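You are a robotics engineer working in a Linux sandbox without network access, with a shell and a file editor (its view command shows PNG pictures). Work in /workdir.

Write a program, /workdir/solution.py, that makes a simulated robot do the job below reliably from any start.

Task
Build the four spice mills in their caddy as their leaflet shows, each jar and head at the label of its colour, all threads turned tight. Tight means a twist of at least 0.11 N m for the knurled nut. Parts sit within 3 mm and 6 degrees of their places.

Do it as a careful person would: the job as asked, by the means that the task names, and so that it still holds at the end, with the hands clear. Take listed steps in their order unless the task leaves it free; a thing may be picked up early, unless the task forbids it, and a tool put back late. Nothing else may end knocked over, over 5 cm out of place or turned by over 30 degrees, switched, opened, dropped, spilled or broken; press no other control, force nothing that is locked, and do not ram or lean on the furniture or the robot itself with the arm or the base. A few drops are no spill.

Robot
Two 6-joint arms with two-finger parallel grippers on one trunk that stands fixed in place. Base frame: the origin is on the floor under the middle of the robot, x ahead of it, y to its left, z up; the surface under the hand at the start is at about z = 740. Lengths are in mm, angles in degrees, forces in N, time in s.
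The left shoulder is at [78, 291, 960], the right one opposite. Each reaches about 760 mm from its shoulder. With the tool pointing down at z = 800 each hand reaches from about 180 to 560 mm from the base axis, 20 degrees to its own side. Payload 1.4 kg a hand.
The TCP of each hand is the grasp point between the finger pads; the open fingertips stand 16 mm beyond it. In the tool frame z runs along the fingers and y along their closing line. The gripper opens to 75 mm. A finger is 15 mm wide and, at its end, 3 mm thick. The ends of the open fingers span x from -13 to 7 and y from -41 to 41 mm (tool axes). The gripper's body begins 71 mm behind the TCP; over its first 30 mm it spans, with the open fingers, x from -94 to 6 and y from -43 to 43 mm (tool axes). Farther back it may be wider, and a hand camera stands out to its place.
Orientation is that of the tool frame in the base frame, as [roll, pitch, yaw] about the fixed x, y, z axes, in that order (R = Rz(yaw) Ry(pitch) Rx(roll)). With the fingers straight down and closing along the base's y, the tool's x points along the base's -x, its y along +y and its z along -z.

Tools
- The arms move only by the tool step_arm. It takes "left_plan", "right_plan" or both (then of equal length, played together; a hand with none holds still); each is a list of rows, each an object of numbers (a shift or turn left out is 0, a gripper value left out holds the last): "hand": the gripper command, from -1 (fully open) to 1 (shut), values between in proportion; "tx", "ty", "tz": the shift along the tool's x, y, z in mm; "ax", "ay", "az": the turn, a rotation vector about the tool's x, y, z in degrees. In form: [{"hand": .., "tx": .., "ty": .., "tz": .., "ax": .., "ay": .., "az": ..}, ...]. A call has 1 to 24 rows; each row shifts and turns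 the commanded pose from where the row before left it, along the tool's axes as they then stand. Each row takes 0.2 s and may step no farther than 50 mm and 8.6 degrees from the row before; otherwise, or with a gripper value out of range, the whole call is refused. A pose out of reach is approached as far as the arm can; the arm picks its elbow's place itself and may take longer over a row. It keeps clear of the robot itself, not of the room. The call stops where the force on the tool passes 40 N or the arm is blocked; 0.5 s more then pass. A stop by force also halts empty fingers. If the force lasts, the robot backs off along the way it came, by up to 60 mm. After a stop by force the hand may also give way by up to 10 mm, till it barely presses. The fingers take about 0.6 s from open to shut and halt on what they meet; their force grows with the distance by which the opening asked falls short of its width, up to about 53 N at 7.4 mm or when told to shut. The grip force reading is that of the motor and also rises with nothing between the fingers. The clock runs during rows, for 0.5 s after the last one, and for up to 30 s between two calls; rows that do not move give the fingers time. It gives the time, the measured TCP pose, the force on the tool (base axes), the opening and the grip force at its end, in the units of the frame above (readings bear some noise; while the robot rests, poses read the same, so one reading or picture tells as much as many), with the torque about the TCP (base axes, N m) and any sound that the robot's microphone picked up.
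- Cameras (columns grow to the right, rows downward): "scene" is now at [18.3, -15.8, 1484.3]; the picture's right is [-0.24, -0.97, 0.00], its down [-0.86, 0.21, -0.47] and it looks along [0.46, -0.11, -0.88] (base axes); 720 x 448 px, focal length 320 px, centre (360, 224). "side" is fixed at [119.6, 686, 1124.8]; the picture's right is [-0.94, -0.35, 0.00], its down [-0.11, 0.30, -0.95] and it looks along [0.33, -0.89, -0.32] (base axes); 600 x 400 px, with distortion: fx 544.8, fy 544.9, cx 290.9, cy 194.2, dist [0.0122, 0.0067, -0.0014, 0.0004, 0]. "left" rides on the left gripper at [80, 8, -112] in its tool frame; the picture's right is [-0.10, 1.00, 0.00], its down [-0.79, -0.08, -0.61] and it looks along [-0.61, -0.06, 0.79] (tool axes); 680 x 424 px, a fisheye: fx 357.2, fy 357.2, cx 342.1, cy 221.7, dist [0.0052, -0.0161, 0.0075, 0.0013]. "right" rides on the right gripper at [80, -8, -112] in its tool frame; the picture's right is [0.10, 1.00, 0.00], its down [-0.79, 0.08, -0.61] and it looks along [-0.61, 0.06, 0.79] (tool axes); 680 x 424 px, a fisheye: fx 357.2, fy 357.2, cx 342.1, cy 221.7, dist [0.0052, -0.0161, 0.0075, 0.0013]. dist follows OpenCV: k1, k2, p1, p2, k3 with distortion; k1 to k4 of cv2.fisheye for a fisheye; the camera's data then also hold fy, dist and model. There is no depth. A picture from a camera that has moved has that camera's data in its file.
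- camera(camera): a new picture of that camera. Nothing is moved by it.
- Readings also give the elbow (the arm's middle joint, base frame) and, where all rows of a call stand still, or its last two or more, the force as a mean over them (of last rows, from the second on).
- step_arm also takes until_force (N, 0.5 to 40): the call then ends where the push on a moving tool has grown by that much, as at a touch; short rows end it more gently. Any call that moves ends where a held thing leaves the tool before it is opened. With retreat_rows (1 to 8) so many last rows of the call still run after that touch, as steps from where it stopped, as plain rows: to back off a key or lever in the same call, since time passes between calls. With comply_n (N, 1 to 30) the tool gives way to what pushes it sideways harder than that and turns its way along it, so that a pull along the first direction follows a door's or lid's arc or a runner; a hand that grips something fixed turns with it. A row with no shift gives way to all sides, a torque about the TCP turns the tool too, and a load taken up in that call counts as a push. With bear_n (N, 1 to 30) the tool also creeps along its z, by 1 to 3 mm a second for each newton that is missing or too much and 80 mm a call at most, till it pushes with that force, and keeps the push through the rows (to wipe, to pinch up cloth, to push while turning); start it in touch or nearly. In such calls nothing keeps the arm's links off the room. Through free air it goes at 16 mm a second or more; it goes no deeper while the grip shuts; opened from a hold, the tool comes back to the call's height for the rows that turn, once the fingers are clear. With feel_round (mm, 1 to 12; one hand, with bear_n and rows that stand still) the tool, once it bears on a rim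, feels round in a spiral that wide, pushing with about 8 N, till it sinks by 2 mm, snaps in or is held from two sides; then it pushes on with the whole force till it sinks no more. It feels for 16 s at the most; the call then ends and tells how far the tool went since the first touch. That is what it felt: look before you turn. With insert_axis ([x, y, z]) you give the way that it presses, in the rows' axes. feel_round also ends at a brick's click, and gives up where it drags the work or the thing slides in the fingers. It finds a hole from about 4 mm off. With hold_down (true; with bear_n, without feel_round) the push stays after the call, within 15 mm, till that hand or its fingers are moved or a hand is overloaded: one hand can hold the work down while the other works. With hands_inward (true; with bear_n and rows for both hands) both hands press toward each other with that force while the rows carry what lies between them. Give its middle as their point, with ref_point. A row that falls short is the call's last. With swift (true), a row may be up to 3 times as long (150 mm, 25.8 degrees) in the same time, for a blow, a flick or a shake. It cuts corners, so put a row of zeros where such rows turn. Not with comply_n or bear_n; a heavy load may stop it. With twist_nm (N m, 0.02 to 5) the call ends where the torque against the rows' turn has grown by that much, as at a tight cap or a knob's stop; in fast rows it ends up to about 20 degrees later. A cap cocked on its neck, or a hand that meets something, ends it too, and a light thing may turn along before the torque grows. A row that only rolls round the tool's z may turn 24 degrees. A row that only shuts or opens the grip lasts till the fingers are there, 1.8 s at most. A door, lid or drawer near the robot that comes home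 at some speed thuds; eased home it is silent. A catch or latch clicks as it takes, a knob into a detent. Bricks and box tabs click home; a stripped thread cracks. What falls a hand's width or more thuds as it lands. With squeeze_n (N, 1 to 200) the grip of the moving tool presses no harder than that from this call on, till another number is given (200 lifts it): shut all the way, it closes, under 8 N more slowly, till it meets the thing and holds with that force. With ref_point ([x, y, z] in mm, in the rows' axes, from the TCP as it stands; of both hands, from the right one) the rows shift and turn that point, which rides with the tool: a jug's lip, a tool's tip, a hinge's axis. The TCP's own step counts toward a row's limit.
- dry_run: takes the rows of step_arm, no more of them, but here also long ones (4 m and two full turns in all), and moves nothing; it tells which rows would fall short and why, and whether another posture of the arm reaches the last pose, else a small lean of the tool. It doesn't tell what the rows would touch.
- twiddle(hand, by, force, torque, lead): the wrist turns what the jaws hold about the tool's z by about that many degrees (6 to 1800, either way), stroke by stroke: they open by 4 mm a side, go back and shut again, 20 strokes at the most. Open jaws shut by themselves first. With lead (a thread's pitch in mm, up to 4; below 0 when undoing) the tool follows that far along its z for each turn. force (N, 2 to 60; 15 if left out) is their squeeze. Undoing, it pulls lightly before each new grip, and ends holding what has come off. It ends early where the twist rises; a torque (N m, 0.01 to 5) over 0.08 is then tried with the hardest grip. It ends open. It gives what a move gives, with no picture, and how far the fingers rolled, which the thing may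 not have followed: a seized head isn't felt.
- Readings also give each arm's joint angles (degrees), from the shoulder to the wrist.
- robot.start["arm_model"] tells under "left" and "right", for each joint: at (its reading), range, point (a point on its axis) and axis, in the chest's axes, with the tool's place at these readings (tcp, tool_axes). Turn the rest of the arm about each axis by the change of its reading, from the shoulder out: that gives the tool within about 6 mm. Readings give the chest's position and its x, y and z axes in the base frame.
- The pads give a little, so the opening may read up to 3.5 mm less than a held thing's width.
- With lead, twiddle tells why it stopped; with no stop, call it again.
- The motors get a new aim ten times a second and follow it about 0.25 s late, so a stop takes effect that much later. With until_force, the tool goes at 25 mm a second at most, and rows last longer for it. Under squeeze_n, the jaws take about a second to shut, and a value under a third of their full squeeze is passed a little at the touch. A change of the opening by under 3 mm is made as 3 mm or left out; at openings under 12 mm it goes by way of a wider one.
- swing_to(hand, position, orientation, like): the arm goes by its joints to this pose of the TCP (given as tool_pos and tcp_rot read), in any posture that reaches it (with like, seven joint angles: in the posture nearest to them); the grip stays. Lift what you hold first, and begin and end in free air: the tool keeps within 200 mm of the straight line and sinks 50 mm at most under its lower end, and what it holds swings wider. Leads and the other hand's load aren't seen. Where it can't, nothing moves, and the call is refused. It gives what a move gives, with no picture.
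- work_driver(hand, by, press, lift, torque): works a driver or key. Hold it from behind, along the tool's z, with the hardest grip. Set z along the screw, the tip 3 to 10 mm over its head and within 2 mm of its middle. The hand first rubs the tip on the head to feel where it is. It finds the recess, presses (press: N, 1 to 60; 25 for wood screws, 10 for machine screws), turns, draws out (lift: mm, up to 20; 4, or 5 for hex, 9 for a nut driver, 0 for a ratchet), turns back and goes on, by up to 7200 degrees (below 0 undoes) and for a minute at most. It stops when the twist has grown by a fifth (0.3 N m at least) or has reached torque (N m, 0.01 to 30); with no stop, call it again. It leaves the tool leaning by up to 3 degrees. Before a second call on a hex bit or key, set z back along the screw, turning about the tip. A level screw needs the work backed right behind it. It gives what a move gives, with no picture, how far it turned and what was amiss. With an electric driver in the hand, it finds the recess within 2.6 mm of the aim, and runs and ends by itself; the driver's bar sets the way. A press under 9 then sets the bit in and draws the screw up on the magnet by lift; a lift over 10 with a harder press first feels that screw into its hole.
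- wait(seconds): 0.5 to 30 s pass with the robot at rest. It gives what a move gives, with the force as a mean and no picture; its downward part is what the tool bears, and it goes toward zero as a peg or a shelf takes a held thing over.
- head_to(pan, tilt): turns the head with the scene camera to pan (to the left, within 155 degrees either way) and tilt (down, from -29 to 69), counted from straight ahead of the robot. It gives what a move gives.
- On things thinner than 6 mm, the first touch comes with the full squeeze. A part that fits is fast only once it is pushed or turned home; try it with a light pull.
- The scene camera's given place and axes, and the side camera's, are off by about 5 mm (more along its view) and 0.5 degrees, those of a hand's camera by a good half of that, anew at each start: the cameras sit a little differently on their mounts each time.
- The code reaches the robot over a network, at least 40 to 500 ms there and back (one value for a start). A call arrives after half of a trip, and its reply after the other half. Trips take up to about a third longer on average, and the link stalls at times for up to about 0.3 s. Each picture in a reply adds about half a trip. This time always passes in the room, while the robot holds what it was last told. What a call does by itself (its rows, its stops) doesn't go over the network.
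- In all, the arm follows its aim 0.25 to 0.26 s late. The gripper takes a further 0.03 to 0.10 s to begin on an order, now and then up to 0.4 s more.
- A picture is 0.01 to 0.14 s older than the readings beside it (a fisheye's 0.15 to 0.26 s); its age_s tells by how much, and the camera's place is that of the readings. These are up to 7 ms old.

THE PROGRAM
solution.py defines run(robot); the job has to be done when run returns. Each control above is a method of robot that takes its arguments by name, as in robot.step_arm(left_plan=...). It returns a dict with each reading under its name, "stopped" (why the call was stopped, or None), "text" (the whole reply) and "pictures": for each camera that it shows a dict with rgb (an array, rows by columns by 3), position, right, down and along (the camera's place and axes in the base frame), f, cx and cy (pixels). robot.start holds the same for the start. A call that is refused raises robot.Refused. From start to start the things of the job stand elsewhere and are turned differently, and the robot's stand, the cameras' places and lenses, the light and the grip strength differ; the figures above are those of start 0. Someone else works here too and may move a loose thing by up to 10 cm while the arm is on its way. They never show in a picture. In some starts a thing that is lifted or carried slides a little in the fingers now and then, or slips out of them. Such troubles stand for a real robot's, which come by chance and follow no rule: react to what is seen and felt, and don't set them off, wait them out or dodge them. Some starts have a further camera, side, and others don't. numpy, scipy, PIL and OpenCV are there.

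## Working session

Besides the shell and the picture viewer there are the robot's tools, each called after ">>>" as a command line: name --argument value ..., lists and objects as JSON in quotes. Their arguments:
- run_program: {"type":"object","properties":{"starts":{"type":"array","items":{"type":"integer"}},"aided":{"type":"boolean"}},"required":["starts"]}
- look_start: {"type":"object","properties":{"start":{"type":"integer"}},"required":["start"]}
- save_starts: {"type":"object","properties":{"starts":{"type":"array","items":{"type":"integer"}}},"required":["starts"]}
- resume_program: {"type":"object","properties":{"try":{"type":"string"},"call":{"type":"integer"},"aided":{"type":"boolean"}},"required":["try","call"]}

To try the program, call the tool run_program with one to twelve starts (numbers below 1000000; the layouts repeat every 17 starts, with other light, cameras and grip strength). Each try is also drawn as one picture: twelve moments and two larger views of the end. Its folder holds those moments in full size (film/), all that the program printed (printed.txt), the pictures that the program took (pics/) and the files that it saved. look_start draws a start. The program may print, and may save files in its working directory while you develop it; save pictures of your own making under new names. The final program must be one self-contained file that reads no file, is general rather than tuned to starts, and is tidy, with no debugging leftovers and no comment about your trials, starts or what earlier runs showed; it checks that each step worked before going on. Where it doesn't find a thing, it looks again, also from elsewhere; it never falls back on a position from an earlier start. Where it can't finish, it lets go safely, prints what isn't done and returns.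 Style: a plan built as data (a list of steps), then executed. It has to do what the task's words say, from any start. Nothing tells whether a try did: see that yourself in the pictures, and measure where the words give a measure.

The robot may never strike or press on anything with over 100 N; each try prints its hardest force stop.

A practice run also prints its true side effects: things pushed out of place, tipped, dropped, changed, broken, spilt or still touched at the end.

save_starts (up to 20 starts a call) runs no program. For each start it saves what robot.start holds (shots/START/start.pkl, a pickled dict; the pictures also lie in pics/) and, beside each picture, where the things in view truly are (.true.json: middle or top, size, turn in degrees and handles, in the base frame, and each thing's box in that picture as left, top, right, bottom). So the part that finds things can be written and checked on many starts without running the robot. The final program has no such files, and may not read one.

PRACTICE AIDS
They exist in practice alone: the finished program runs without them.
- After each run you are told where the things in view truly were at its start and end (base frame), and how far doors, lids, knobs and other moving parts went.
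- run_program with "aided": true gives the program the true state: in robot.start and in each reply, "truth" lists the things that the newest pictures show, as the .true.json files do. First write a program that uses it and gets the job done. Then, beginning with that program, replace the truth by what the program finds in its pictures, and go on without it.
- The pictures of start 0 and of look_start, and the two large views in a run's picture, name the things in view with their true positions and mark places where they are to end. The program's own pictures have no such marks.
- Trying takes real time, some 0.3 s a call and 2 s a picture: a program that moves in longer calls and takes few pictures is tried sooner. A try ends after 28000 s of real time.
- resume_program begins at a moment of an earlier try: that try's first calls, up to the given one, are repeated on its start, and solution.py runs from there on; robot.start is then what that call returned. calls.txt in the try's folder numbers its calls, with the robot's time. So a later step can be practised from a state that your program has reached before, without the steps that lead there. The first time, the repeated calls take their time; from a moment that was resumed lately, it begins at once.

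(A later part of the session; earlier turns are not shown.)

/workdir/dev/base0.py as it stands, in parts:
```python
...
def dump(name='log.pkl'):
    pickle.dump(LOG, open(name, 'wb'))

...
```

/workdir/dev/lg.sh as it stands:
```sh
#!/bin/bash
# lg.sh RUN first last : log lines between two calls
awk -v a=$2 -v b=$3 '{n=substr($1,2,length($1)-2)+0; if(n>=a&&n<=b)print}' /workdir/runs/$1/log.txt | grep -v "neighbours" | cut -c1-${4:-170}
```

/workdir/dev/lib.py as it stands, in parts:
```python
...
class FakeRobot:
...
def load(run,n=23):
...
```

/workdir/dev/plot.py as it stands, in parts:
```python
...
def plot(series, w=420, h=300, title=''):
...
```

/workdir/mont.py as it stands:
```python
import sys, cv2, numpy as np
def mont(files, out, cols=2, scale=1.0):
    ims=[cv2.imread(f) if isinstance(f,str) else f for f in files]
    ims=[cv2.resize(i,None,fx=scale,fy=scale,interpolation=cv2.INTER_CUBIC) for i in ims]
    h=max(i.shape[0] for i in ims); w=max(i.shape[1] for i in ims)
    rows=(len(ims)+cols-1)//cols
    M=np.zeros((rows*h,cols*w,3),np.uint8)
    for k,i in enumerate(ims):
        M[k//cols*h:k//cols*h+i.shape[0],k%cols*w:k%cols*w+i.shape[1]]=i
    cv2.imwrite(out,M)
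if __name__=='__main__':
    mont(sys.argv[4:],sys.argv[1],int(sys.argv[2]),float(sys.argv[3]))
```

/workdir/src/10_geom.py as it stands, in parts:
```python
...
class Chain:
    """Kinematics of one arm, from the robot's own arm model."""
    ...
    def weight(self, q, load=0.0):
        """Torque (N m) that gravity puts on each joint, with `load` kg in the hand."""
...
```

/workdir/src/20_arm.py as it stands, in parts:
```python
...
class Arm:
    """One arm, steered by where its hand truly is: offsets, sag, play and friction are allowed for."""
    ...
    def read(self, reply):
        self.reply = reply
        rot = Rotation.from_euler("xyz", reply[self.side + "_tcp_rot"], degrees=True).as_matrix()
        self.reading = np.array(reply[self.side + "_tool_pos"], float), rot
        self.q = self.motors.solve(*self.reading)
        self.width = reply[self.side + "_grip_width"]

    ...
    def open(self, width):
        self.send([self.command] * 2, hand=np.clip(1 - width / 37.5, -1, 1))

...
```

```bash
cd /workdir && dev/lg.sh 022_start21 595 625 170 ; echo ...; dev/lg.sh 022_start21 815 866 150 | grep -v "load nut"
```

```text
[595] lower 1.5 (0, 1.5) [0.99 1.21 7.99] F[3.6 3.2 1. ] Mz-0.02 w45.0 g14.0 
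[597] load head [-0.08  0.02  0.06] [ 0.01 -0.04  0.  ] 1.55 45.0
[597] spot blue jar [-1.26 -0.07 -0.  ] -0.0 1.26
[598] lower 13.5 (0, -1.5) [ 1.91  0.55 21.09] F[-1.5 -1.3 -0.5] Mz-0.02 w45.0 g14.2 
[599] lower 12 (0, -1.5) [ 1.8   1.33 20.5 ] F[-0.6 -0.4  0. ] Mz0.06 w45.0 g14.8 
[600] lower 11 (0, -1.5) [-1.71 -1.73 14.69] F[-2.1 -2.4 -1.3] Mz0.06 w45.0 g14.2 
[601] lower 3.5 (0, -1.5) [ 2.85  2.13 13.26] F[-2.7 -1.9 -0.1] Mz-0.01 w45.0 g14.4 
[602] lower 1.5 (0, -1.5) [1.36 0.46 8.07] F[-0.7 -0.9  1.1] Mz0.01 w45.0 g14.1 
[604] load head [ 0.06 -0.01 -0.03] [0.   0.03 0.  ] 1.55 45.0
[604] spot blue jar [ 1.41  0.86 -0.  ] 0.1 1.3
[605] lower 13.5 (3, 0) [-0.49 -0.39 19.03] F[ 3.   3.4 -0.4] Mz-0.05 w45.0 g14.6 
[606] lower 3.5 (3, 0) [ 0.03  0.97 10.6 ] F[ 2.8  2.7 -0.7] Mz-0.01 w45.0 g14.1 
[607] lower 1.5 (3, 0) [0.72 1.44 9.47] F[1.3 1.9 0.5] Mz-0.02 w45.0 g14.3 
[609] load head [-0.07 -0.01  0.05] [ 0.01 -0.06  0.  ] 1.54 45.0
[609] spot blue jar [-0.87 -0.68 -0.  ] -0.1 1.22
[610] lower 13.5 (-3, 0) [ 2.76  1.08 20.17] F[-4.4 -3.7 -1.6] Mz0.03 w45.0 g14.1 
[611] lower 12 (-3, 0) [ 0.59  0.15 18.94] F[-1.3 -0.9  0. ] Mz0.05 w45.0 g13.9 
[612] lower 3.5 (-3, 0) [2.29 1.09 8.19] F[-2.  -2.2 -0.2] Mz0.05 w45.0 g14.6 
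[613] lower 1.5 (-3, 0) [2.03 2.56 3.39] F[3.8 4.4 0.2] Mz-0.02 w45.0 g13.7 
[614] seated [0.76 0.17 6.17] F[-3.1 -3.7 -0.9] Mz0.02 w45.0 g14.0 
[614] TROUBLE the blue head sticks on its way in
[618] load head [-0.02 -0.06  0.  ] [-0.58 -0.05 -1.41] 1.75 45.0
[619] STOP time: 1341.9
[620] TROUBLE the right arm was stopped: stopped in row 12 (right hand): the held thing left the tool; the commanded pose is now the measured one
...
[816] spot green head [ 0.29  0.02 -0.  ] 27.0 1.53
[819] spot green head [ 0.32 -1.81 -0.  ] 0.0 1.47
[821] spot green head [-0.3  -0.34 -0.  ] -0.0 1.32
[822] lower 10.3 (0, 0) [0.16 0.84 9.43] F[-0.6  1.1  0.7] Mz-0.02 w20.9 g15.8 
[823] lower 8.8 (0, 0) [-0.03 -0.2   8.64] F[ 0.6 -0.3  0.1] Mz0.01 w20.9 g15.7 
[824] lower 3.3 (0, 0) [ 0.18 -0.52  5.24] F[-2.2  0.1  2.9] Mz-0.02 w20.8 g16.1 
[825] lower 1.3 (0, 0) [ 0.53 -0.5   5.13] F[-1.2  1.   2.7] Mz-0.04 w20.8 g15.8 
[826] spot green head [-0.66  1.48 -0.  ] 1.5 1.19
[826] nut offset [ 1.1  -1.7   5.26]
[827] lower 3.3 (0, 0) [ 1.1  -0.77  4.83] F[-0.4 -0.7  1.7] Mz0.02 w20.9 g16.3 
[828] lower 1.3 (0, 0) [ 0.95 -0.54  4.64] F[-3.1 -0.2  1.9] Mz-0.02 w20.9 g15.3 
[829] spot green head [-0.37  1.23 -0.  ] -0.0 1.21
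[829] nut offset [ 1.24 -1.67  4.54]
[830] lower 3.3 (1.5, 0) [ 1.62 -2.18  4.92] F[ 0.1 -1.7  1.3] Mz0.06 w20.9 g16.2 
[831] lower 1.3 (1.5, 0) [ 1.06 -0.64  5.21] F[-1.4 -1.2  2.5] Mz0.04 w20.9 g15.4 
[832] spot green head [-0.99  2.79  0.  ] 0.0 1.13
[832] nut offset [ 1.63 -1.96  5.03]
[833] lower 3.3 (-1.5, 0) [1.09 0.08 5.4 ] F[-0.8  0.   2.3] Mz0.05 w20.9 g15.8 
[834] lower 1.3 (-1.5, 0) [1.47 0.53 5.21] F[ 1.2 -1.2  5.2] Mz0.01 w20.9 g15.9 
[835] spot green head [ 0.01  1.34 -0.  ] 0.0 1.06
[835] nut offset [ 1.79 -2.29  5.13]
[836] lower 3.3 (0, 1.5) [ 3.3  -1.22  4.91] F[0.1 0.2 2.8] Mz-0.03 w20.9 g15.6 
[837] lower 1.3 (0, 1.5) [ 3.15 -0.19  4.95] F[ 0.5 -1.1  3.7] Mz-0.06 w20.9 g15.9 
[838] spot green head [-0.22  2.02 -0.  ] -0.0 0.95
[838] nut offset [ 1.93 -2.65  4.87]
[839] lower 3.3 (0, -1.5) [ 0.67 -2.35  4.65] F[-0.6 -0.7  3.1] Mz-0.02 w20.9 g15.7 
[840] lower 1.3 (0, -1.5) [ 1.39 -2.5   4.67] F[-1.8 -2.1  4.1] Mz-0.01 w20.9 g16.2 
[841] spot green head [ 1.95  1.05 -0.  ] 1.5 0.45
[841] TROUBLE the green head is not where it was
[855] lower 4.5 (0, 0) [28.36 52.23 97.89] F[ 3.7  6.5 11.6] Mz-0.03 w20.9 g17.0 
[860] lower 3 (0, 0) [24.95 51.64 94.  ] F[ 2.8  6.3 11.6] Mz0.02 w20.9 g16.4 
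[864] STOP time: 1907.2
[865] TROUBLE the right arm was stopped: stopped in row 16 (right hand): the held thing left the tool; the commanded pose is now the measured one
```

```bash
cd /workdir && cat > dev/t1.py <<'E'
from lib import *
import matplotlib
E
cat dev/plot.py | head -30; cat > dev/t1.py <<'E'
from lib import *
for run in sys.argv[1:]:
    T=pickle.load(open(f'/workdir/runs/{run}/trace.pkl','rb'))
    for side in ('right','left'):
        R=[t for t in T if t[0]==side]
        calls=np.array([t[1] for t in R]); lag=np.degrees([t[5]-t[4] for t in R]); way=np.array([t[7] for t in R]); used=np.degrees([t[8] for t in R])
        print(run,side,len(R))
        for lo in range(0,calls.max(),150):
            m=(calls>=lo)&(calls<lo+150)
            if m.sum()<8: continue
            up=[np.median(lag[m&(way[:,j]>0),j]) for j in range(6)]; dn=[np.median(lag[m&(way[:,j]<0),j]) for j in range(6)]
            err=[np.sqrt(np.mean((lag-used)[m&(way[:,j]!=0),j]**2)) for j in range(6)]
            print(lo,m.sum(),'mid',(np.array(up)+dn)/2,'half',(np.array(up)-dn)/2,'rms',np.array(err))
E
cd dev && python t1.py 022_start21 022_start25 2>/dev/null
```

```text
import numpy as np, cv2
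def plot(series, w=420, h=300, title=''):
    im=np.full((h,w,3),255,np.uint8); P=np.vstack([np.c_[s[0],s[1]] for s in series]); lo=np.nanmin(P,0); hi=np.nanmax(P,0); hi=np.where(hi>lo,hi,lo+1)
    f=lambda x,y:(int(40+(x-lo[0])/(hi[0]-lo[0])*(w-50)),int(h-20-(y-lo[1])/(hi[1]-lo[1])*(h-40)))
    for t in np.linspace(lo[1],hi[1],5):
        cv2.line(im,f(lo[0],t),f(hi[0],t),(225,225,225)); cv2.putText(im,f'{t:.2f}',(0,f(lo[0],t)[1]),0,.35,(0,0,0))
    for t in np.linspace(lo[0],hi[0],5): cv2.putText(im,f'{t:.1f}',(f(t,0)[0]-15,h-5),0,.35,(0,0,0))
    for s,c in zip(series,[(255,0,0),(0,0,255),(0,150,0),(200,0,200),(0,150,200),(0,0,0)]*4):
        pts=[f(x,y) for x,y in zip(s[0],s[1]) if np.isfinite(x+y)]
        if len(s)<3: cv2.polylines(im,[np.array(pts)],False,c,1,cv2.LINE_AA)
        for p in pts: cv2.circle(im,p,1,c,-1)
    cv2.putText(im,title,(50,12),0,.45,(0,0,0)); return im
022_start21 right 441
0 17 mid [-0.    0.11 -0.09 -0.13 -0.06 -0.03] half [0.39 1.28 1.01 1.15 0.87 0.75] rms [0.12 0.32 0.19 0.21 0.15 0.15]
150 55 mid [ 0.04 -0.37 -0.25 -0.28  0.09  0.08] half [0.41 1.62 0.83 1.29 0.9  0.73] rms [0.19 0.43 0.6  0.43 0.14 0.18]
300 53 mid [-0.01 -0.11 -0.22  0.01  0.01 -0.01] half [0.39 1.46 0.97 1.11 0.84 0.72] rms [0.15 0.33 0.32 0.27 0.13 0.15]
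450 89 mid [-0.01 -0.14 -0.23 -0.04 -0.04 -0.02] half [0.42 1.65 0.98 1.19 0.81 0.74] rms [0.11 0.45 0.48 0.37 0.12 0.16]
600 63 mid [-0.   -0.18 -0.18 -0.09  0.03  0.01] half [0.43 1.56 0.82 1.12 0.78 0.75] rms [0.09 0.42 0.47 0.32 0.24 0.29]
750 78 mid [ 0.01 -0.11 -0.11 -0.08  0.01  0.14] half [0.4  1.67 0.9  1.07 0.86 0.99] rms [0.14 0.6  1.   4.07 0.22 0.54]
900 42 mid [ 0.02  0.17 -0.19 -0.02  0.05 -0.04] half [0.32 1.16 0.91 1.2  0.84 0.64] rms [0.22 0.59 0.32 0.55 0.17 0.19]
1050 44 mid [-0.03  0.13 -0.17 -0.05 -0.01  0.02] half [0.38 1.24 0.99 1.18 0.84 0.68] rms [0.21 0.57 0.33 0.56 0.13 0.2 ]
022_start21 left 251
0 73 mid [ 0.12 -0.79  0.81 -0.83  0.03  0.17] half [0.46 1.78 1.09 1.37 1.07 0.8 ] rms [0.17 0.53 0.84 0.6  0.22 0.21]
150 50 mid [ 0.24 -0.79  0.92 -1.    0.08  0.28] half [0.46 1.92 1.06 1.33 1.05 0.83] rms [0.2  0.44 1.05 0.49 0.12 0.21]
300 40 mid [ 0.28 -0.9   1.36 -1.05  0.03  0.37] half [0.46 1.95 0.75 1.21 1.08 0.79] rms [0.21 0.75 0.69 0.35 0.14 0.2 ]
450 15 mid [ 0.14 -0.98  1.53 -1.1  -0.03  0.26] half [0.52 1.72 1.04 1.31 1.06 0.81] rms [0.31 0.79 0.55 0.37 0.14 0.3 ]
600 19 mid [ 0.31 -0.63  1.2  -1.2   0.35  0.04] half [0.51 1.73 0.91 1.37 1.13 0.76] rms [0.25 0.55 0.46 0.26 0.32 0.24]
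900 23 mid [ 0.09 -0.88  1.12 -0.84 -0.29  0.1 ] half [0.92 1.31 0.97 1.38 1.26 0.91] rms [1.1  1.19 1.   0.73 1.02 0.94]
1050 23 mid [ 1.1  -2.37  2.13 -0.09 -1.09  0.9 ] half [1.45 1.06 0.63 1.84 1.23 1.06] rms [1.63 2.03 1.92 1.28 1.54 1.41]
022_start25 right 470
0 39 mid [ 0.01 -0.06 -0.3   0.01  0.04  0.04] half [0.46 1.48 1.04 1.09 0.87 0.72] rms [0.14 0.4  0.25 0.22 0.19 0.13]
150 36 mid [ 0.03 -0.79 -0.65  0.17  0.02 -0.08] half [0.46 2.34 0.9  1.02 0.88 0.71] rms [0.13 0.63 0.53 0.34 0.15 0.14]
300 48 mid [-0.02 -0.25 -0.19  0.03 -0.05 -0.03] half [0.46 1.77 1.   1.06 0.89 0.7 ] rms [0.16 0.38 0.42 0.32 0.14 0.15]
450 96 mid [ 0.02 -0.23 -0.19  0.01  0.03 -0.03] half [0.46 1.68 1.05 1.13 0.85 0.69] rms [0.1  0.34 0.35 0.28 0.13 0.16]
600 87 mid [ 0.03 -0.34 -0.19  0.03  0.01  0.12] half [0.48 1.76 1.   1.06 0.88 0.96] rms [0.1  0.23 0.3  0.25 0.17 0.41]
750 81 mid [ 0.01 -0.16 -0.18 -0.01  0.01  0.15] half [0.48 1.65 1.02 1.02 0.82 0.94] rms [0.1  0.3  0.27 0.23 0.18 0.53]
1050 83 mid [ 0.02 -0.25 -0.28  0.07 -0.    0.11] half [0.48 1.82 1.01 0.98 0.85 0.98] rms [0.09 0.31 0.37 0.26 0.14 0.46]
022_start25 left 251
0 42 mid [-0.06 -0.06  0.06 -0.13  0.01  0.06] half [0.34 1.52 0.96 1.23 1.01 0.84] rms [0.22 0.47 0.48 0.34 0.27 0.17]
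150 64 mid [-0.02 -0.73  0.23 -0.44  0.15 -0.01] half [0.37 1.94 0.89 1.22 1.08 0.85] rms [0.18 0.6  0.79 0.64 0.33 0.2 ]
300 52 mid [ 0.06 -0.38  0.14 -0.34  0.02 -0.  ] half [0.37 1.86 0.84 1.18 0.97 0.76] rms [0.09 0.54 0.43 0.36 0.11 0.17]
900 90 mid [ 0.01 -0.44  0.23 -0.3   0.02 -0.08] half [0.39 2.   0.94 1.13 1.05 1.07] rms [0.1  0.25 0.58 0.35 0.17 0.42]
```

```bash
cd /workdir && head -8 runs/022_start21/calls.txt | cut -c1-200; grep -c "swing_to" runs/022_start*/calls.txt | tr '\n' ' '; grep -i "refus" runs/022_start*/calls.txt | head -5 | cut -c1-200; cat > dev/t2.py <<'E'
from lib import *
run,side=sys.argv[1:3]; lo,hi=map(int,sys.argv[3:5])
T=pickle.load(open(f'/workdir/runs/{run}/trace.pkl','rb'))
for t in T:
    if t[0]==side and lo<=t[1]<=hi: print(t[1],len(t[6]),'q',np.degrees(t[4]).round(),'dq',np.degrees(t[4]-t[2]).round(1),'lag',np.degrees(t[5]-t[4]).round(1),'used',np.degrees(t[8]).round(1),int(t[9]))
E
cd dev; python t2.py 022_start21 left 0 60 | cut -c1-200
```

```text
1 0.8 s swing_to
2 4.5 s step_arm
3 5.4 s swing_to
4 10.3 s step_arm
5 12.8 s step_arm
6 12.9 s camera
7 15.9 s step_arm
8 16.1 s camera
runs/022_start19/calls.txt:3 runs/022_start20/calls.txt:3 runs/022_start21/calls.txt:6 runs/022_start22/calls.txt:2 runs/022_start23/calls.txt:3 runs/022_start24/calls.txt:2 runs/022_start25/calls.txt:2 runs/022_start26/calls.txt:2 2 15 q [-41.  -6. 102.  69.  84. -23.] dq [-55.3 -17.3   4.8  -1.3  -5.9 -36.9] lag [-0.5 -1.6  1.2 -1.4 -1.1 -0.7] used [-0.5 -1.6  0.8 -1.2 -0.9 -0.7] 0
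31 14 q [ 13.   6. 102.  80.  91.  -7.] dq [53.2 12.3  0.6 10.1  6.8 15.4] lag [0.5 0.9 0.6 1.3 1.1 0.7] used [0.5 1.2 0.8 1.2 0.9 0.7] 0
33 11 q [  1.  20.  88.  64.  75. -44.] dq [-11.7  14.1 -14.3 -15.1 -15.6 -36.4] lag [-0.5  1.  -1.1 -1.5 -1.2 -1. ] used [-0.5  1.2 -1.3 -1.2 -0.9 -0.7] 0
35 16 q [ 18.   7. 108.  30. 109.  19.] dq [ 16.7 -13.5  20.1 -34.   33.8  62.4] lag [ 0.5 -1.8  1.3 -1.7  1.3  0.8] used [ 0.5 -1.6  0.8 -1.2  0.9  0.7] 0
37 11 q [ 17.  13. 101.  58.  91.  57.] dq [ -1.    5.9  -7.2  27.8 -18.1  38. ] lag [-0.5  0.8 -0.9  1.1 -1.3  0.7] used [-0.5  1.2 -1.3  1.2 -0.9  0.7] 0
39 9 q [39. 15. 94. 80. 94. 28.] dq [ 22.    1.8  -6.9  21.9   3.  -28.4] lag [ 0.4  1.1 -1.3  1.4  1.1 -0.8] used [ 0.5  1.2 -1.3  1.2  0.9 -0.7] 0
41 9 q [28. 23. 86. 50. 96. 17.] dq [-11.1   8.6  -7.5 -29.9   2.  -11.7] lag [-0.5  1.4 -1.2 -1.3  0.9 -0.7] used [-0.5  1.2 -1.3 -1.2  0.9 -0.7] 0
43 16 q [ 41.  26.  82.  61.  89. -44.] dq [ 13.2   2.8  -4.2  10.8  -7.2 -60.3] lag [ 0.5  1.3 -1.2  1.3 -1.2 -0.9] used [ 0.5  1.2 -1.3  1.2 -0.9 -0.7] 0
45 13 q [33. 21. 95. 23. 84.  2.] dq [ -7.7  -5.6  13.3 -37.8  -4.7  46.2] lag [-0.4 -2.   1.2 -1.7 -1.   1. ] used [-0.5 -1.6  0.8 -1.2 -0.9  0.7] 0
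47 14 q [ 43.  32.  72.  67. 102.  57.] dq [  9.8  11.9 -23.7  44.3  17.7  54.7] lag [ 0.4  1.5 -1.3  1.2  0.9  0.7] used [ 0.5  1.2 -1.3  1.2  0.9  0.7] 0
49 15 q [53. 36. 64. 75. 84. -2.] dq [ 10.    3.8  -7.6   7.5 -18.1 -59.6] lag [ 0.5  1.5 -1.2  1.3 -1.  -0.6] used [ 0.5  1.2 -1.3  1.2 -0.9 -0.7] 0
51 11 q [ 57.  47.  51.  59. 112.  34.] dq [  3.7  10.4 -13.  -15.4  28.6  36.1] lag [ 0.5  1.7 -1.3 -1.3  1.   0.9] used [ 0.5  1.2 -1.3 -1.2  0.9  0.7] 0
54 23 q [-41.  -7. 102.  70.  84. -23.] dq [-97.2 -53.1  50.9  10.2 -28.2 -56.4] lag [-0.5 -1.   0.8  1.1 -1.  -0.7] used [-0.5 -1.6  0.8  1.2 -0.9 -0.7] 0
55 13 q [ -1. -21. 144.  37.  90.  -1.] dq [ 40.  -14.6  41.7 -32.8   5.5  21.2] lag [ 0.6 -1.4  1.9 -1.9  1.2  0.9] used [ 0.5 -1.6  0.8 -1.2  0.9  0.7] 0
57 16 q [  7.  13. 112.  42. 105.  49.] dq [  7.4  34.3 -31.8   5.6  15.6  50.4] lag [ 0.7  0.8  2.2 -2.1  1.2  1.2] used [ 0.5  1.2  0.8 -1.2  0.9  0.7] 0
59 10 q [ 25.  25.  83.  61. 118.  66.] dq [ 18.1  11.8 -29.1  18.8  12.3  17.4] lag [0.8 0.9 0.2 0.3 1.3 1.2] used [ 0.5  1.2 -1.3  1.2  0.9  0.7] 0
```

```bash
cd /workdir/dev; grep CARRY ../runs/022_start21/log.txt | grep "blue head" | cut -c1-150; python t2.py 022_start21 right 545 616 | cut -c1-200 | sed 's/  */ /g' | awk 'NR<=24'
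```

```text
[545] CARRY blue head [ 467.   -322.25  740.  ] to blue right lean 20 [(90, 65.0, 2.5), (45, 65.0, 0.2)] 180 
[634] CARRY blue head [275.    76.75 740.  ] to blue left lean 10 [(-45, 65.0, 0.0), (-30, 65.0, 0.0)] 180 
545 5 q [23. 25. 84. 59. 89. 2.] dq [-0.5 -0.8 -3. 3.9 -0. 0.3] lag [-0.4 -2. -1. 1.1 -0.9 0.7] used [-0.5 -1.7 -1.2 1.1 -1. 0.7] 1
547 26 q [ -6. 37. 88. 55. 69. -96.] dq [-29.1 11.2 4.9 -4.1 -19.7 -97.2] lag [-0.4 1.6 -1.5 -0.8 -0.8 -0.9] used [-0.5 1.3 -1.1 -1.3 -1. -0.8] 0
549 5 q [ -6. 38. 91. 51. 69. -95.] dq [ 0.7 1.6 2.3 -4.1 0.3 0.5] lag [ 0.4 1.8 0.1 -0.4 0.8 0.6] used [ 0.4 1.3 0.8 -1.3 0.7 0.7] 1
551 8 q [ -5. 44. 92. 45. 69. -95.] dq [ 0.1 5.4 1.7 -6. 0. -0. ] lag [ 0.4 1.2 0.8 -1.4 0.9 0.6] used [ 0.4 1.5 0.5 -1. 0.7 0.6] 0
553 4 q [ -5. 44. 93. 44. 70. -95.] dq [ 0.1 0.3 0.1 -0.1 0.2 -0. ] lag [ 0.4 1.3 0.7 -1.2 0.6 0.7] used [ 0.4 1.5 0.8 -1. 0.9 0.6] 1
554 5 q [ -5. 44. 93. 44. 70. -95.] dq [ 0. -0.2 0.1 -0.2 -0. 0. ] lag [ 0.3 -2. 0.5 -1.2 0.7 0.6] used [ 0.4 -1.8 0.7 -1.1 0.6 0.7] 1
555 5 q [ -5. 43. 93. 44. 70. -95.] dq [ 0. -0.2 0. -0.5 0. 0.1] lag [ 0.3 -2. 0.5 -1. 0.8 0.6] used [ 0.3 -1.9 0.5 -1.1 0.7 0.6] 1
557 8 q [ -6. 39. 89. 52. 69. -95.] dq [-0.4 -4.7 -3.4 8.3 -0.3 -0.2] lag [-0.5 -2. -1. 1. -1.1 -0.9] used [-0.4 -1.9 -1.2 1.2 -1. -0.8] 1
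558 5 q [ -6. 37. 88. 56. 69. -96.] dq [-0.6 -1.7 -1.8 3.7 0. -0.5] lag [-0.5 -1.9 -1.2 1.1 -1.1 -0.9] used [-0.5 -2. -1.1 1.1 -1. -0.8] 1
560 31 q [48. 53. 37. 67. 90. 3.] dq [ 54.2 16.3 -51. 11.7 20.3 99. ] lag [-0. 1.5 -1. 1. 0.8 0.8] used [ 0.4 1.4 -1.2 1.1 0.7 0.6] 0
562 5 q [47. 54. 43. 62. 89. 4.] dq [-0.7 0.5 6.2 -5.5 -0.5 0.3] lag [-0.5 0.7 -0.2 -0.8 -1. 0.5] used [-0.5 1.4 0.5 -1.1 -1.1 0.6] 1
564 7 q [47. 52. 50. 55. 90. 3.] dq [-0.1 -1.4 6.8 -6.4 0.4 -0.6] lag [-0.6 -2.5 1. -1.7 0.7 -0.7] used [-0.5 -2.1 0.2 -0.9 0.8 -0.9] 0
566 5 q [47. 52. 50. 55. 90. 2.] dq [-0.1 -0.2 0.3 -0.2 0. -0.4] lag [-0.5 -2.3 0.5 -1.4 0.7 -1. ] used [-0.6 -2.5 0.2 -0.9 0.7 -0.9] 0
567 6 q [47. 52. 50. 54. 90. 3.] dq [-0.1 -0. 0.4 -0.6 0. 0.5] lag [-0.4 -2.3 0.7 -1.4 0.7 1. ] used [-0.5 -2.3 0.2 -0.9 0.7 0.6] 0
568 6 q [47. 52. 51. 54. 90. 4.] dq [-0. -0.1 0.1 -0.1 0. 1.2] lag [-0.4 -2.2 0.8 -1.5 0.7 0.7] used [-0.4 -2.3 0.2 -0.9 0.7 0.6] 0
569 12 q [47. 52. 52. 52. 90. 4.] dq [ 0. -0. 1.9 -2. 0. -0. ] lag [-0.4 -2.2 0.7 -1.3 0.7 0.9] used [-0.4 -2.2 0.2 -0.9 0.7 0.6] 0
570 7 q [47. 52. 53. 52. 90. 4.] dq [-0. 0. 0.3 -0.3 0. 0.1] lag [-0.4 -2.2 1. -1.6 0.7 0.9] used [-0.4 -2.2 0.2 -0.9 0.7 0.6] 0
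571 5 q [47. 52. 50. 55. 89. 3.] dq [ 0.4 -0.3 -2.5 2.8 -0.7 -1.1] lag [ 0.4 -2.1 -1. 0.8 -0.8 -0.9] used [ 0.4 -2.1 -1.3 1.2 -1. -0.9] 0
573 6 q [48. 52. 50. 55. 89. 3.] dq [ 0. 0. -0. -0.2 -0.1 -0.4] lag [ 0.4 1.8 -1.5 1.1 -0.7 -1. ] used [ 0.4 1.1 -1.3 0.8 -0.8 -0.9] 0
574 9 q [48. 52. 50. 55. 89. 2.] dq [ 0. 0. -0.3 -0. 0. -0.7] lag [ 0.3 1.8 -1.3 1.1 -0.7 -0.9] used [ 0.4 1.1 -1.5 1.1 -0.7 -0.9] 0
575 11 q [48. 53. 50. 55. 89. 1.] dq [ 0. 0.5 -0.2 0.3 -0. -0.7] lag [ 0.3 1.6 -1.1 1.1 -0.7 -0.6] used [ 0.3 1.1 -1.3 1.2 -0.7 -0.9] 0
576 13 q [48. 54. 49. 55. 89. 1.] dq [ 0. 1.2 -0.7 0.3 -0. -0.1] lag [ 0.3 1.6 -1.1 0.8 -0.6 -0.5] used [ 0.3 1.1 -1.3 1.1 -0.7 -0.6] 0
577 9 q [48. 54. 49. 55. 90. 3.] dq [ 0. 0.4 -0.6 -0. 0.9 2.1] lag [ 0.3 1.7 -1. 0.8 0.7 0.7] used [ 0.3 1.1 -1.3 0.8 0.8 0.6] 0
578 4 q [47. 52. 50. 55. 89. 3.] dq [-0.6 -2. 1.8 -0.5 -0.9 -0. ] lag [-0.4 -2.2 0.6 -1.2 -0.8 0.6] used [-0.5 -2.1 0.2 -0.9 -1. 0.6] 0
```

```bash
cd /workdir/dev; cat > t3.py <<'E'
from lib import *
rows=[]
for k,run in enumerate(sorted(glob.glob('/workdir/runs/022_*'))):
    T=pickle.load(open(run+'/trace.pkl','rb')); st=int(run.split('start')[1])
    arms={s:Arm(FakeRobot(st),s) for s in ('left','right')}
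    for t in T:
        side,call,q0,c0,q1,c1,cmds,way,lag,free,width=t
        rows.append(dict(st=st,side=side,call=call,q0=q0,c0=c0,q1=q1,c1=c1,n=len(cmds),way=way,used=lag,free=free,width=width,tau=arms[side].chain.weight(q1),last=cmds[-1]-cmds[max(len(cmds)-5,0)]))
D={k:np.array([r[k] for r in rows]) for k in rows[0]}
pickle.dump(D,open('/workdir/v/trace.pkl','wb'))
lag=np.degrees(D['c1']-D['q1']); dq=np.degrees(D['q1']-D['q0'])
ims=[]
for j in (0,1,2,3,4,5):
    m=(D['side']=='right')&D['free']&(D['way'][:,j]!=0)&(np.abs(lag[:,j])<4)
    big=np.abs(dq[:,j])>1.0
    x=D['tau'][:,j] if j in (1,2,3,4) else np.degrees(D['q1'][:,1])
    ims.append(plot([(x[m&big&(D['way'][:,j]>0)],lag[m&big&(D['way'][:,j]>0),j],0),(x[m&big&(D['way'][:,j]<0)],lag[m&big&(D['way'][:,j]<0),j],0),(x[m&~big],lag[m&~big,j],0)],title=f'J{j+1} lag vs torque'))
cv2.imwrite('/workdir/v/a.png',np.vstack([np.hstack(ims[:3]),np.hstack(ims[3:])]))
E
python t3.py
```

```text
(no output)
```

View /workdir/v/a.png

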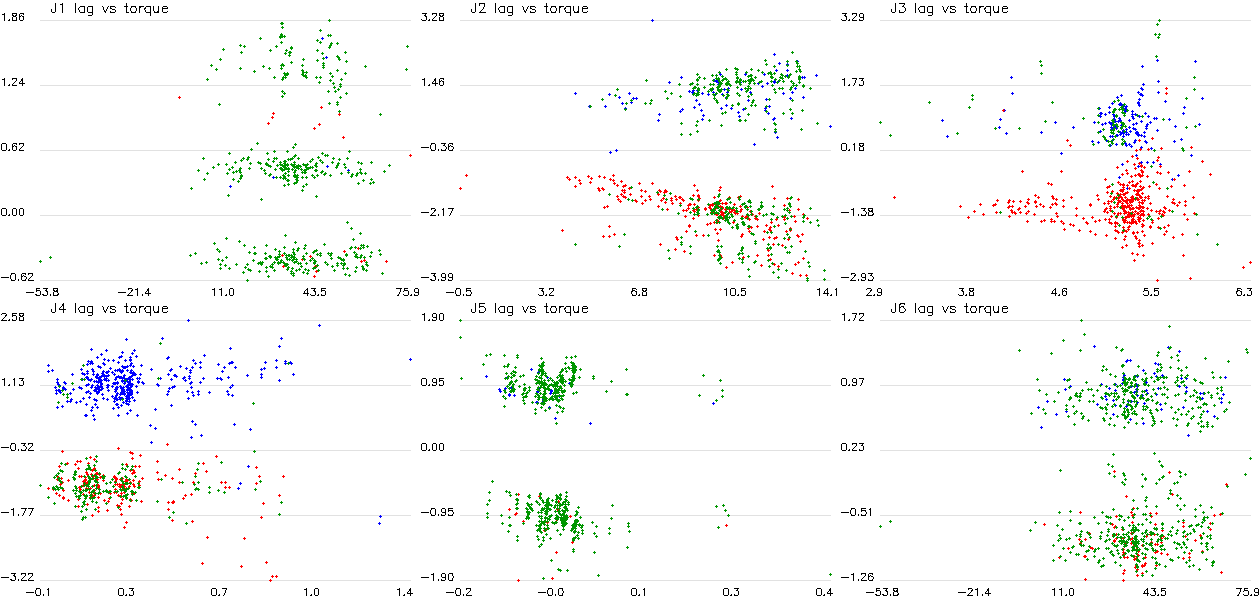

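```bash
cd /workdir/dev; cat > t4.py <<'E'
from lib import *
D=pickle.load(open('/workdir/v/trace.pkl','rb'))
lag=np.degrees(D['c1']-D['q1']); dq=np.degrees(D['q1']-D['q0'])
half=np.tile([.46,0,1.02,1.15,.9,.74],(len(lag),1)); half[:,1]=0.65+0.105*np.abs(D['tau'][:,1])
res=lag-half*D['way']; res[D['way']==0]=np.nan
im=[]
for st in np.unique(D['st']):
  for side in ('right','left'):
    m=(D['st']==st)&(D['side']==side)&(D['free']|(D['n']>9))
    S=[]
    for j in (0,1,2,3):
        k=m&np.isfinite(res[:,j]); r=res[k,j]
        S.append((D['call'][k],np.clip(ndimage.median_filter(r,9),-2,2)))
    S.append((np.array([0,0]),np.array([-2,2])))
    im.append(plot(S,320,190,f'{st} {side}'))
cv2.imwrite('/workdir/v/a.png',np.vstack([np.hstack(im[k:k+4]) for k in range(0,16,4)]))
E
python t4.py
```

```text
(no output)
```

View /workdir/v/a.png

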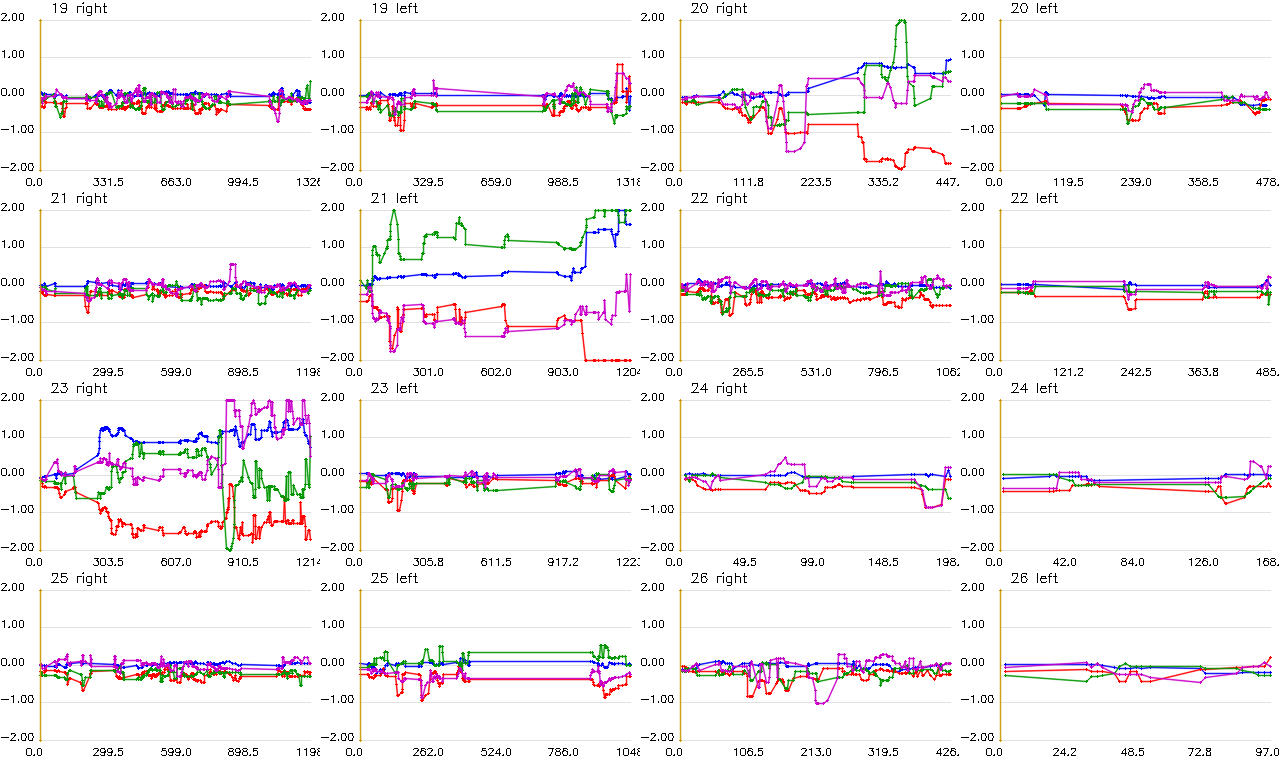

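```bash
cd /workdir/dev; cat > t5.py <<'E'
from lib import *
import re
D=pickle.load(open('/workdir/v/trace.pkl','rb'))
lag=np.degrees(D['c1']-D['q1']); dq=np.degrees(D['q1']-D['q0'])
ch={s:Chain(FakeRobot(2).start,s) for s in ('left','right')}
ring={st:int(re.search(r'\[(\d+)\] STEP 9 ',open(f'/workdir/runs/022_start{st}/log.txt').read()+'[9999] STEP 9 ').group(1)) for st in np.unique(D['st'])}
jar=(np.abs(D['width']-45)<1.5)&(D['call']<np.array([ring[s] for s in D['st']]))
tl=np.array([ch[s].weight(q,1.0)-ch[s].weight(q) for s,q in zip(D['side'],D['q1'])])*jar[:,None]
good=~(((D['side']=='right')&np.isin(D['st'],(20,23))&(D['call']>195))|((D['side']=='left')&np.isin(D['st'],(21,25)))|((D['st']==19)&(D['call']>1150))|((D['st']==21)&(D['call']>840)))
nut=np.abs(D['width']-21)<1.5
for j in range(6):
  for name,sel in (('long',np.abs(dq[:,j])>1.5),('short',np.abs(dq[:,j])<=1.5)):
    m=good&sel&(D['way'][:,j]!=0)&(D['free']|(D['n']>12))&~nut
    w=D['way'][m,j]; A=np.c_[w,w*np.abs(D['tau'][m,j]),np.ones(m.sum()),D['tau'][m,j],tl[m,j]]; y=lag[m,j]; W=np.ones(len(y))
    for _ in range(8): x=np.linalg.lstsq(np.r_[A*W[:,None],.3*np.eye(5)],np.r_[y*W,np.zeros(5)],rcond=None)[0]; r=y-A@x; W=1/np.sqrt(1+(r/.3)**2)
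    per=[np.median((r*w)[(D['st'][m]==s)&(D['side'][m]=='right')]) for s in (19,21,22,24,25,26)]
    print(j+1,name,m.sum(),x.round(3),'sd',round(1.48*np.median(np.abs(r)),2),'rms',r.std().round(2),np.array(per))
E
python t5.py 2>/dev/null; cat > st1.py <<'E'
import re,sys,glob,collections
for run in sorted(glob.glob(f'/workdir/runs/{sys.argv[1]}_*')):
    out=[];kind=None;n=0
    for l in open(run+'/log.txt'):
        if 'CARRY' in l or 'STEP' in l:
            if kind and n: out.append(f'{kind[0]}{n}')
            n=0
            if 'CARRY' in l: kind=re.search(r'(jar|ring|cone|head|nut)',l).group(1)
        m=re.search(r'lower ([\d.]+) ',l)
        if m and kind and abs(float(m.group(1))-{'jar':20.5,'ring':10.8,'cone':39,'head':13.5,'nut':10.3}[kind])<.01: n+=1
    print(run[-7:],' '.join(out))
E
python st1.py 022
```

```text
1 long 633 [ 0.37  0.   -0.01  0.    0.  ] sd 0.17 rms 0.19 [ 0.07  0.03  0.02  0.02  0.09 -0.09]
1 short 476 [0.43 0.   0.01 0.   0.  ] sd 0.08 rms 0.09 [ 0.04  0.   -0.    0.03  0.03 -0.08]
2 long 891 [ 0.55  0.12 -0.02 -0.03 -0.14] sd 0.2 rms 0.29 [ 0.01 -0.09  0.11 -0.12  0.06 -0.13]
2 short 620 [ 0.79  0.1  -0.14 -0.01 -0.15] sd 0.22 rms 0.24 [ 0.01 -0.07  0.07 -0.12  0.03 -0.09]
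3 long 1148 [ 0.65  0.08 -0.46  0.05 -0.15] sd 0.3 rms 0.42 [-0.04 -0.1   0.08 -0.17 -0.03 -0.03]
3 short 182 [ 0.67  0.07 -0.17 -0.01 -0.04] sd 0.33 rms 0.34 [-0.01 -0.21  0.11  0.03 -0.    0.23]
4 long 1134 [ 1.07  0.35  0.01 -0.05 -1.34] sd 0.28 rms 0.46 [ 0.06 -0.06 -0.11 -0.27 -0.03  0.2 ]
4 short 357 [ 1.06  0.16 -0.04 -0.13 -0.4 ] sd 0.25 rms 0.27 [ 0.13  0.01 -0.12 -0.23 -0.04  0.12]
5 long 568 [ 0.94  0.12 -0.01 -0.38 -0.45] sd 0.19 rms 0.19 [-0.1  -0.14  0.15 -0.12 -0.12  0.02]
5 short 748 [ 0.95 -0.26  0.01 -0.36 -0.97] sd 0.19 rms 0.18 [-0.11 -0.09  0.17 -0.13 -0.11  0.05]
6 long 734 [ 0.82  0.39 -0.03 -0.3  -0.14] sd 0.19 rms 0.21 [ 0.11 -0.1   0.14  0.04 -0.05 -0.04]
6 short 817 [ 0.81  0.55  0.   -0.    0.19] sd 0.17 rms 0.17 [ 0.1  -0.06  0.11 -0.01 -0.12 -0.04]
start19 j1 j1 j1 j1 r1 r1 r1 r1 c1 c1 c1 c1 h1 h1 h1 h1 n1 n1 n1
start20 j1 j1 j4 j3 r1 r1
start21 j4 j4 j1 j4 r1 r1 r1 r1 c1 c1 c1 c1 h1 h1 h1 h8 h1 n1
start22 j1 j1 j2 j1 r1 r1 r1 r1 c1 c1 c1 c1 h1 h1 h1 h1 n1 n1 n1
start23 j2 j1 j1 j2 r1 r1 r4 r3 c1 c1 c4 c2 h3 h1 h1 h6
start24 j1 j1 j1
start25 j1 j1 j4 j4 r1 r1 r1 r1 c1 c1 c1 c1 h1 h1 h1 h1 n1 n1 n1 n1
start26 j1 j1 j4 j4 r1 r1 r1 r1 c1 c1 c1
```

```bash
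cd /workdir; awk '/STEP 6 /,/STEP 7 /' runs/022_start26/log.txt | grep -v neighb | cut -c1-125; awk '/STEP 8 /,/STEP 9 /' runs/022_start25/log.txt | grep  "CARRY\|lower 10.5\|lower 8.5\|seat" | cut -c1-125
```

```text
[155] STEP 6 ('mount', 'jar', 3) robot time 424.4 real 516
[155] CARRY red jar [471.   -22.75 740.  ] to red right lean 10 [(-7, 65.0, 0.2), (0, 65.0, 0.6)] 180 
[155] TIGHT WAY -2.3 least 20.1 at 67 of 71
[157] spot red jar [-0.88  0.42 -0.  ] -0.1 1.22
[159] spot red jar [ 0.59 -0.56 -0.  ] -0.2 1.24
[161] spot red jar [ 0.3   0.59 -0.  ] 0.1 1.18
[164] take miss [ 0.98  0.78  2.39 -0.11 -0.4   0.38] F[ 2.3  2.1 -1.1] Mz0.03 w67.7 g0.2 
[165] shut F[2.8 2.6 0.4] Mz-0.04 w44.8 g29.5 
[167] lifted [ 7.33  0.   64.01] F[-1.1 -0.8 -4. ] Mz0.02 w44.8 g29.1 
[167] TIGHT WAY -1.0 least 23.0 at 6 of 51
[169] load jar [-0.95  0.18  0.38] [ 0.15 -0.29 -0.  ] 1.21 44.8
[169] spot caddy [ 0.03 -1.53 -0.  ] -0.2 1.34
[172] load jar [-0.18  0.08  0.29] [-0.02  0.    0.  ] 1.18 44.8
[172] spot caddy [ 3.26  1.45 -0.  ] 0.1 1.29
[174] load jar [-0.14  0.06  0.23] [-0.03  0.    0.  ] 1.24 44.8
[174] spot caddy [-0.46  0.22 -0.  ] 0.0 1.36
[175] lower 20.5 (0, 0) [ 1.44  0.45 20.99] F[-4.  -1.5 -2.5] Mz-0.06 w44.8 g29.0 
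[176] lower 19 (0, 0) [ 2.07  0.97 17.59] F[-2.  -1.1 -1.4] Mz-0.02 w44.8 g29.3 
[177] lower 18 (0, 0) [ 1.02  0.46 17.45] F[-3.1 -1.2 -1.7] Mz-0.05 w44.8 g29.2 
[178] lower 10.5 (0, 0) [ 1.42  0.2  17.16] F[-3.1 -1.9  0.7] Mz-0.05 w44.8 g29.6 
[179] lower 8.5 (0, 0) [ 3.03  1.2  17.01] F[-4.5 -0.7  1.2] Mz0.04 w44.8 g30.1 
[181] load jar [-0.11  0.02  0.1 ] [-0.01 -0.04  0.  ] 1.23 44.8
[181] spot caddy [ 0.59 -0.17 -0.  ] 0.0 1.34
[182] lower 20.5 (0, 0) [ 0.63 -0.24 22.46] F[ 4.4  1.8 -3. ] Mz0.05 w44.8 g29.4 
[183] lower 10.5 (0, 0) [-1.09 -0.51 13.8 ] F[ 3.3  1.4 -2.2] Mz0.06 w44.8 g29.6 
[184] lower 8.5 (0, 0) [-1.99 -0.46 12.8 ] F[ 3.1  1.3 -1.7] Mz0.09 w44.8 g29.2 
[186] load jar [-0.03  0.03  0.13] [-0.02  0.02  0.  ] 1.24 44.8
[186] spot caddy [-0.17  0.02 -0.  ] 0.0 1.36
[187] lower 20.5 (1.5, 0) [-1.5  -0.06 19.98] F[-4.6 -1.4 -2.3] Mz-0.03 w44.8 g29.6 
[188] lower 19 (1.5, 0) [-0.27  0.23 17.47] F[-4.4 -1.1 -1.5] Mz-0.02 w44.8 g29.6 
[189] lower 10.5 (1.5, 0) [ 0.01  0.78 17.21] F[-4.8 -2.5  0.5] Mz-0.04 w44.8 g29.5 
[190] lower 8.5 (1.5, 0) [ 3.01  0.9  17.09] F[-4.3 -1.3  1.9] Mz-0.02 w44.8 g28.8 
[192] load jar [-0.02  0.04  0.05] [-0.01  0.03  0.  ] 1.25 44.8
[192] spot caddy [ 0.28 -0.21  0.  ] 0.0 1.3
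[193] lower 20.5 (-1.5, 0) [ 2.47 -0.87 22.41] F[ 4.1  0.4 -3.5] Mz0.0 w44.8 g29.6 
[194] lower 19 (-1.5, 0) [ 1.64  0.81 20.42] F[ 2.9  1.1 -3.1] Mz-0.04 w44.8 g29.4 
[195] lower 18 (-1.5, 0) [-1.2   0.21 17.76] F[ 3.8  1.3 -2.8] Mz-0.02 w44.8 g29.2 
[196] lower 10.5 (-1.5, 0) [-0.83  0.3  10.39] F[ 3.6  1.  -2.6] Mz-0.05 w44.8 g29.4 
[197] seated [-2.63 -0.33 -0.9 ] F[-6.1 -2.4 -0.5] Mz-0.15 w44.8 g29.1 
[200] spot caddy [-0.31  0.32 -0.  ] 0.0 1.4
[200] seating red jar [-1.18 -0.26 -2.27] height -2.27 slant 0.7 score 1.3
[202] STEP 7 ('clear_way',) robot time 513.2 real 587
[227] CARRY black jar [495.   206.75 740.  ] to black left lean 25 [(14, 65.0, 0.5), (1, 65.0, 1.4)] 180 
[249] lower 10.5 (0, 0) [-3.19  0.32 13.07] F[-5.1  3.6  0.8] Mz-0.02 w44.5 g29.0 
[250] lower 8.5 (0, 0) [-2.86  0.11 13.49] F[-3.7  1.2  2.1] Mz-0.04 w44.5 g29.7 
[254] lower 10.5 (0, 0) [-0.5   0.27 17.5 ] F[-1.  -0.9  3.5] Mz-0.06 w44.5 g29.1 
[255] lower 8.5 (0, 0) [-1.5   0.14 16.02] F[-1.4 -0.1  3.1] Mz-0.01 w44.5 g29.2 
[261] lower 10.5 (1.5, 0) [ 1.01 -4.51 17.95] F[ 2.4 -4.  -1.6] Mz0.02 w44.5 g29.2 
[267] lower 10.5 (-1.5, 0) [-1.72  0.18 10.23] F[-1.  -1.1 -3.1] Mz-0.06 w44.5 g29.8 
[268] seated [-3.37  0.02  0.52] F[ 2.  -4.6  0.3] Mz0.01 w44.5 g29.1 
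[271] seating black jar [-1.48 -0.16 -1.28] height -1.28 slant 1.7 score 1.21
```

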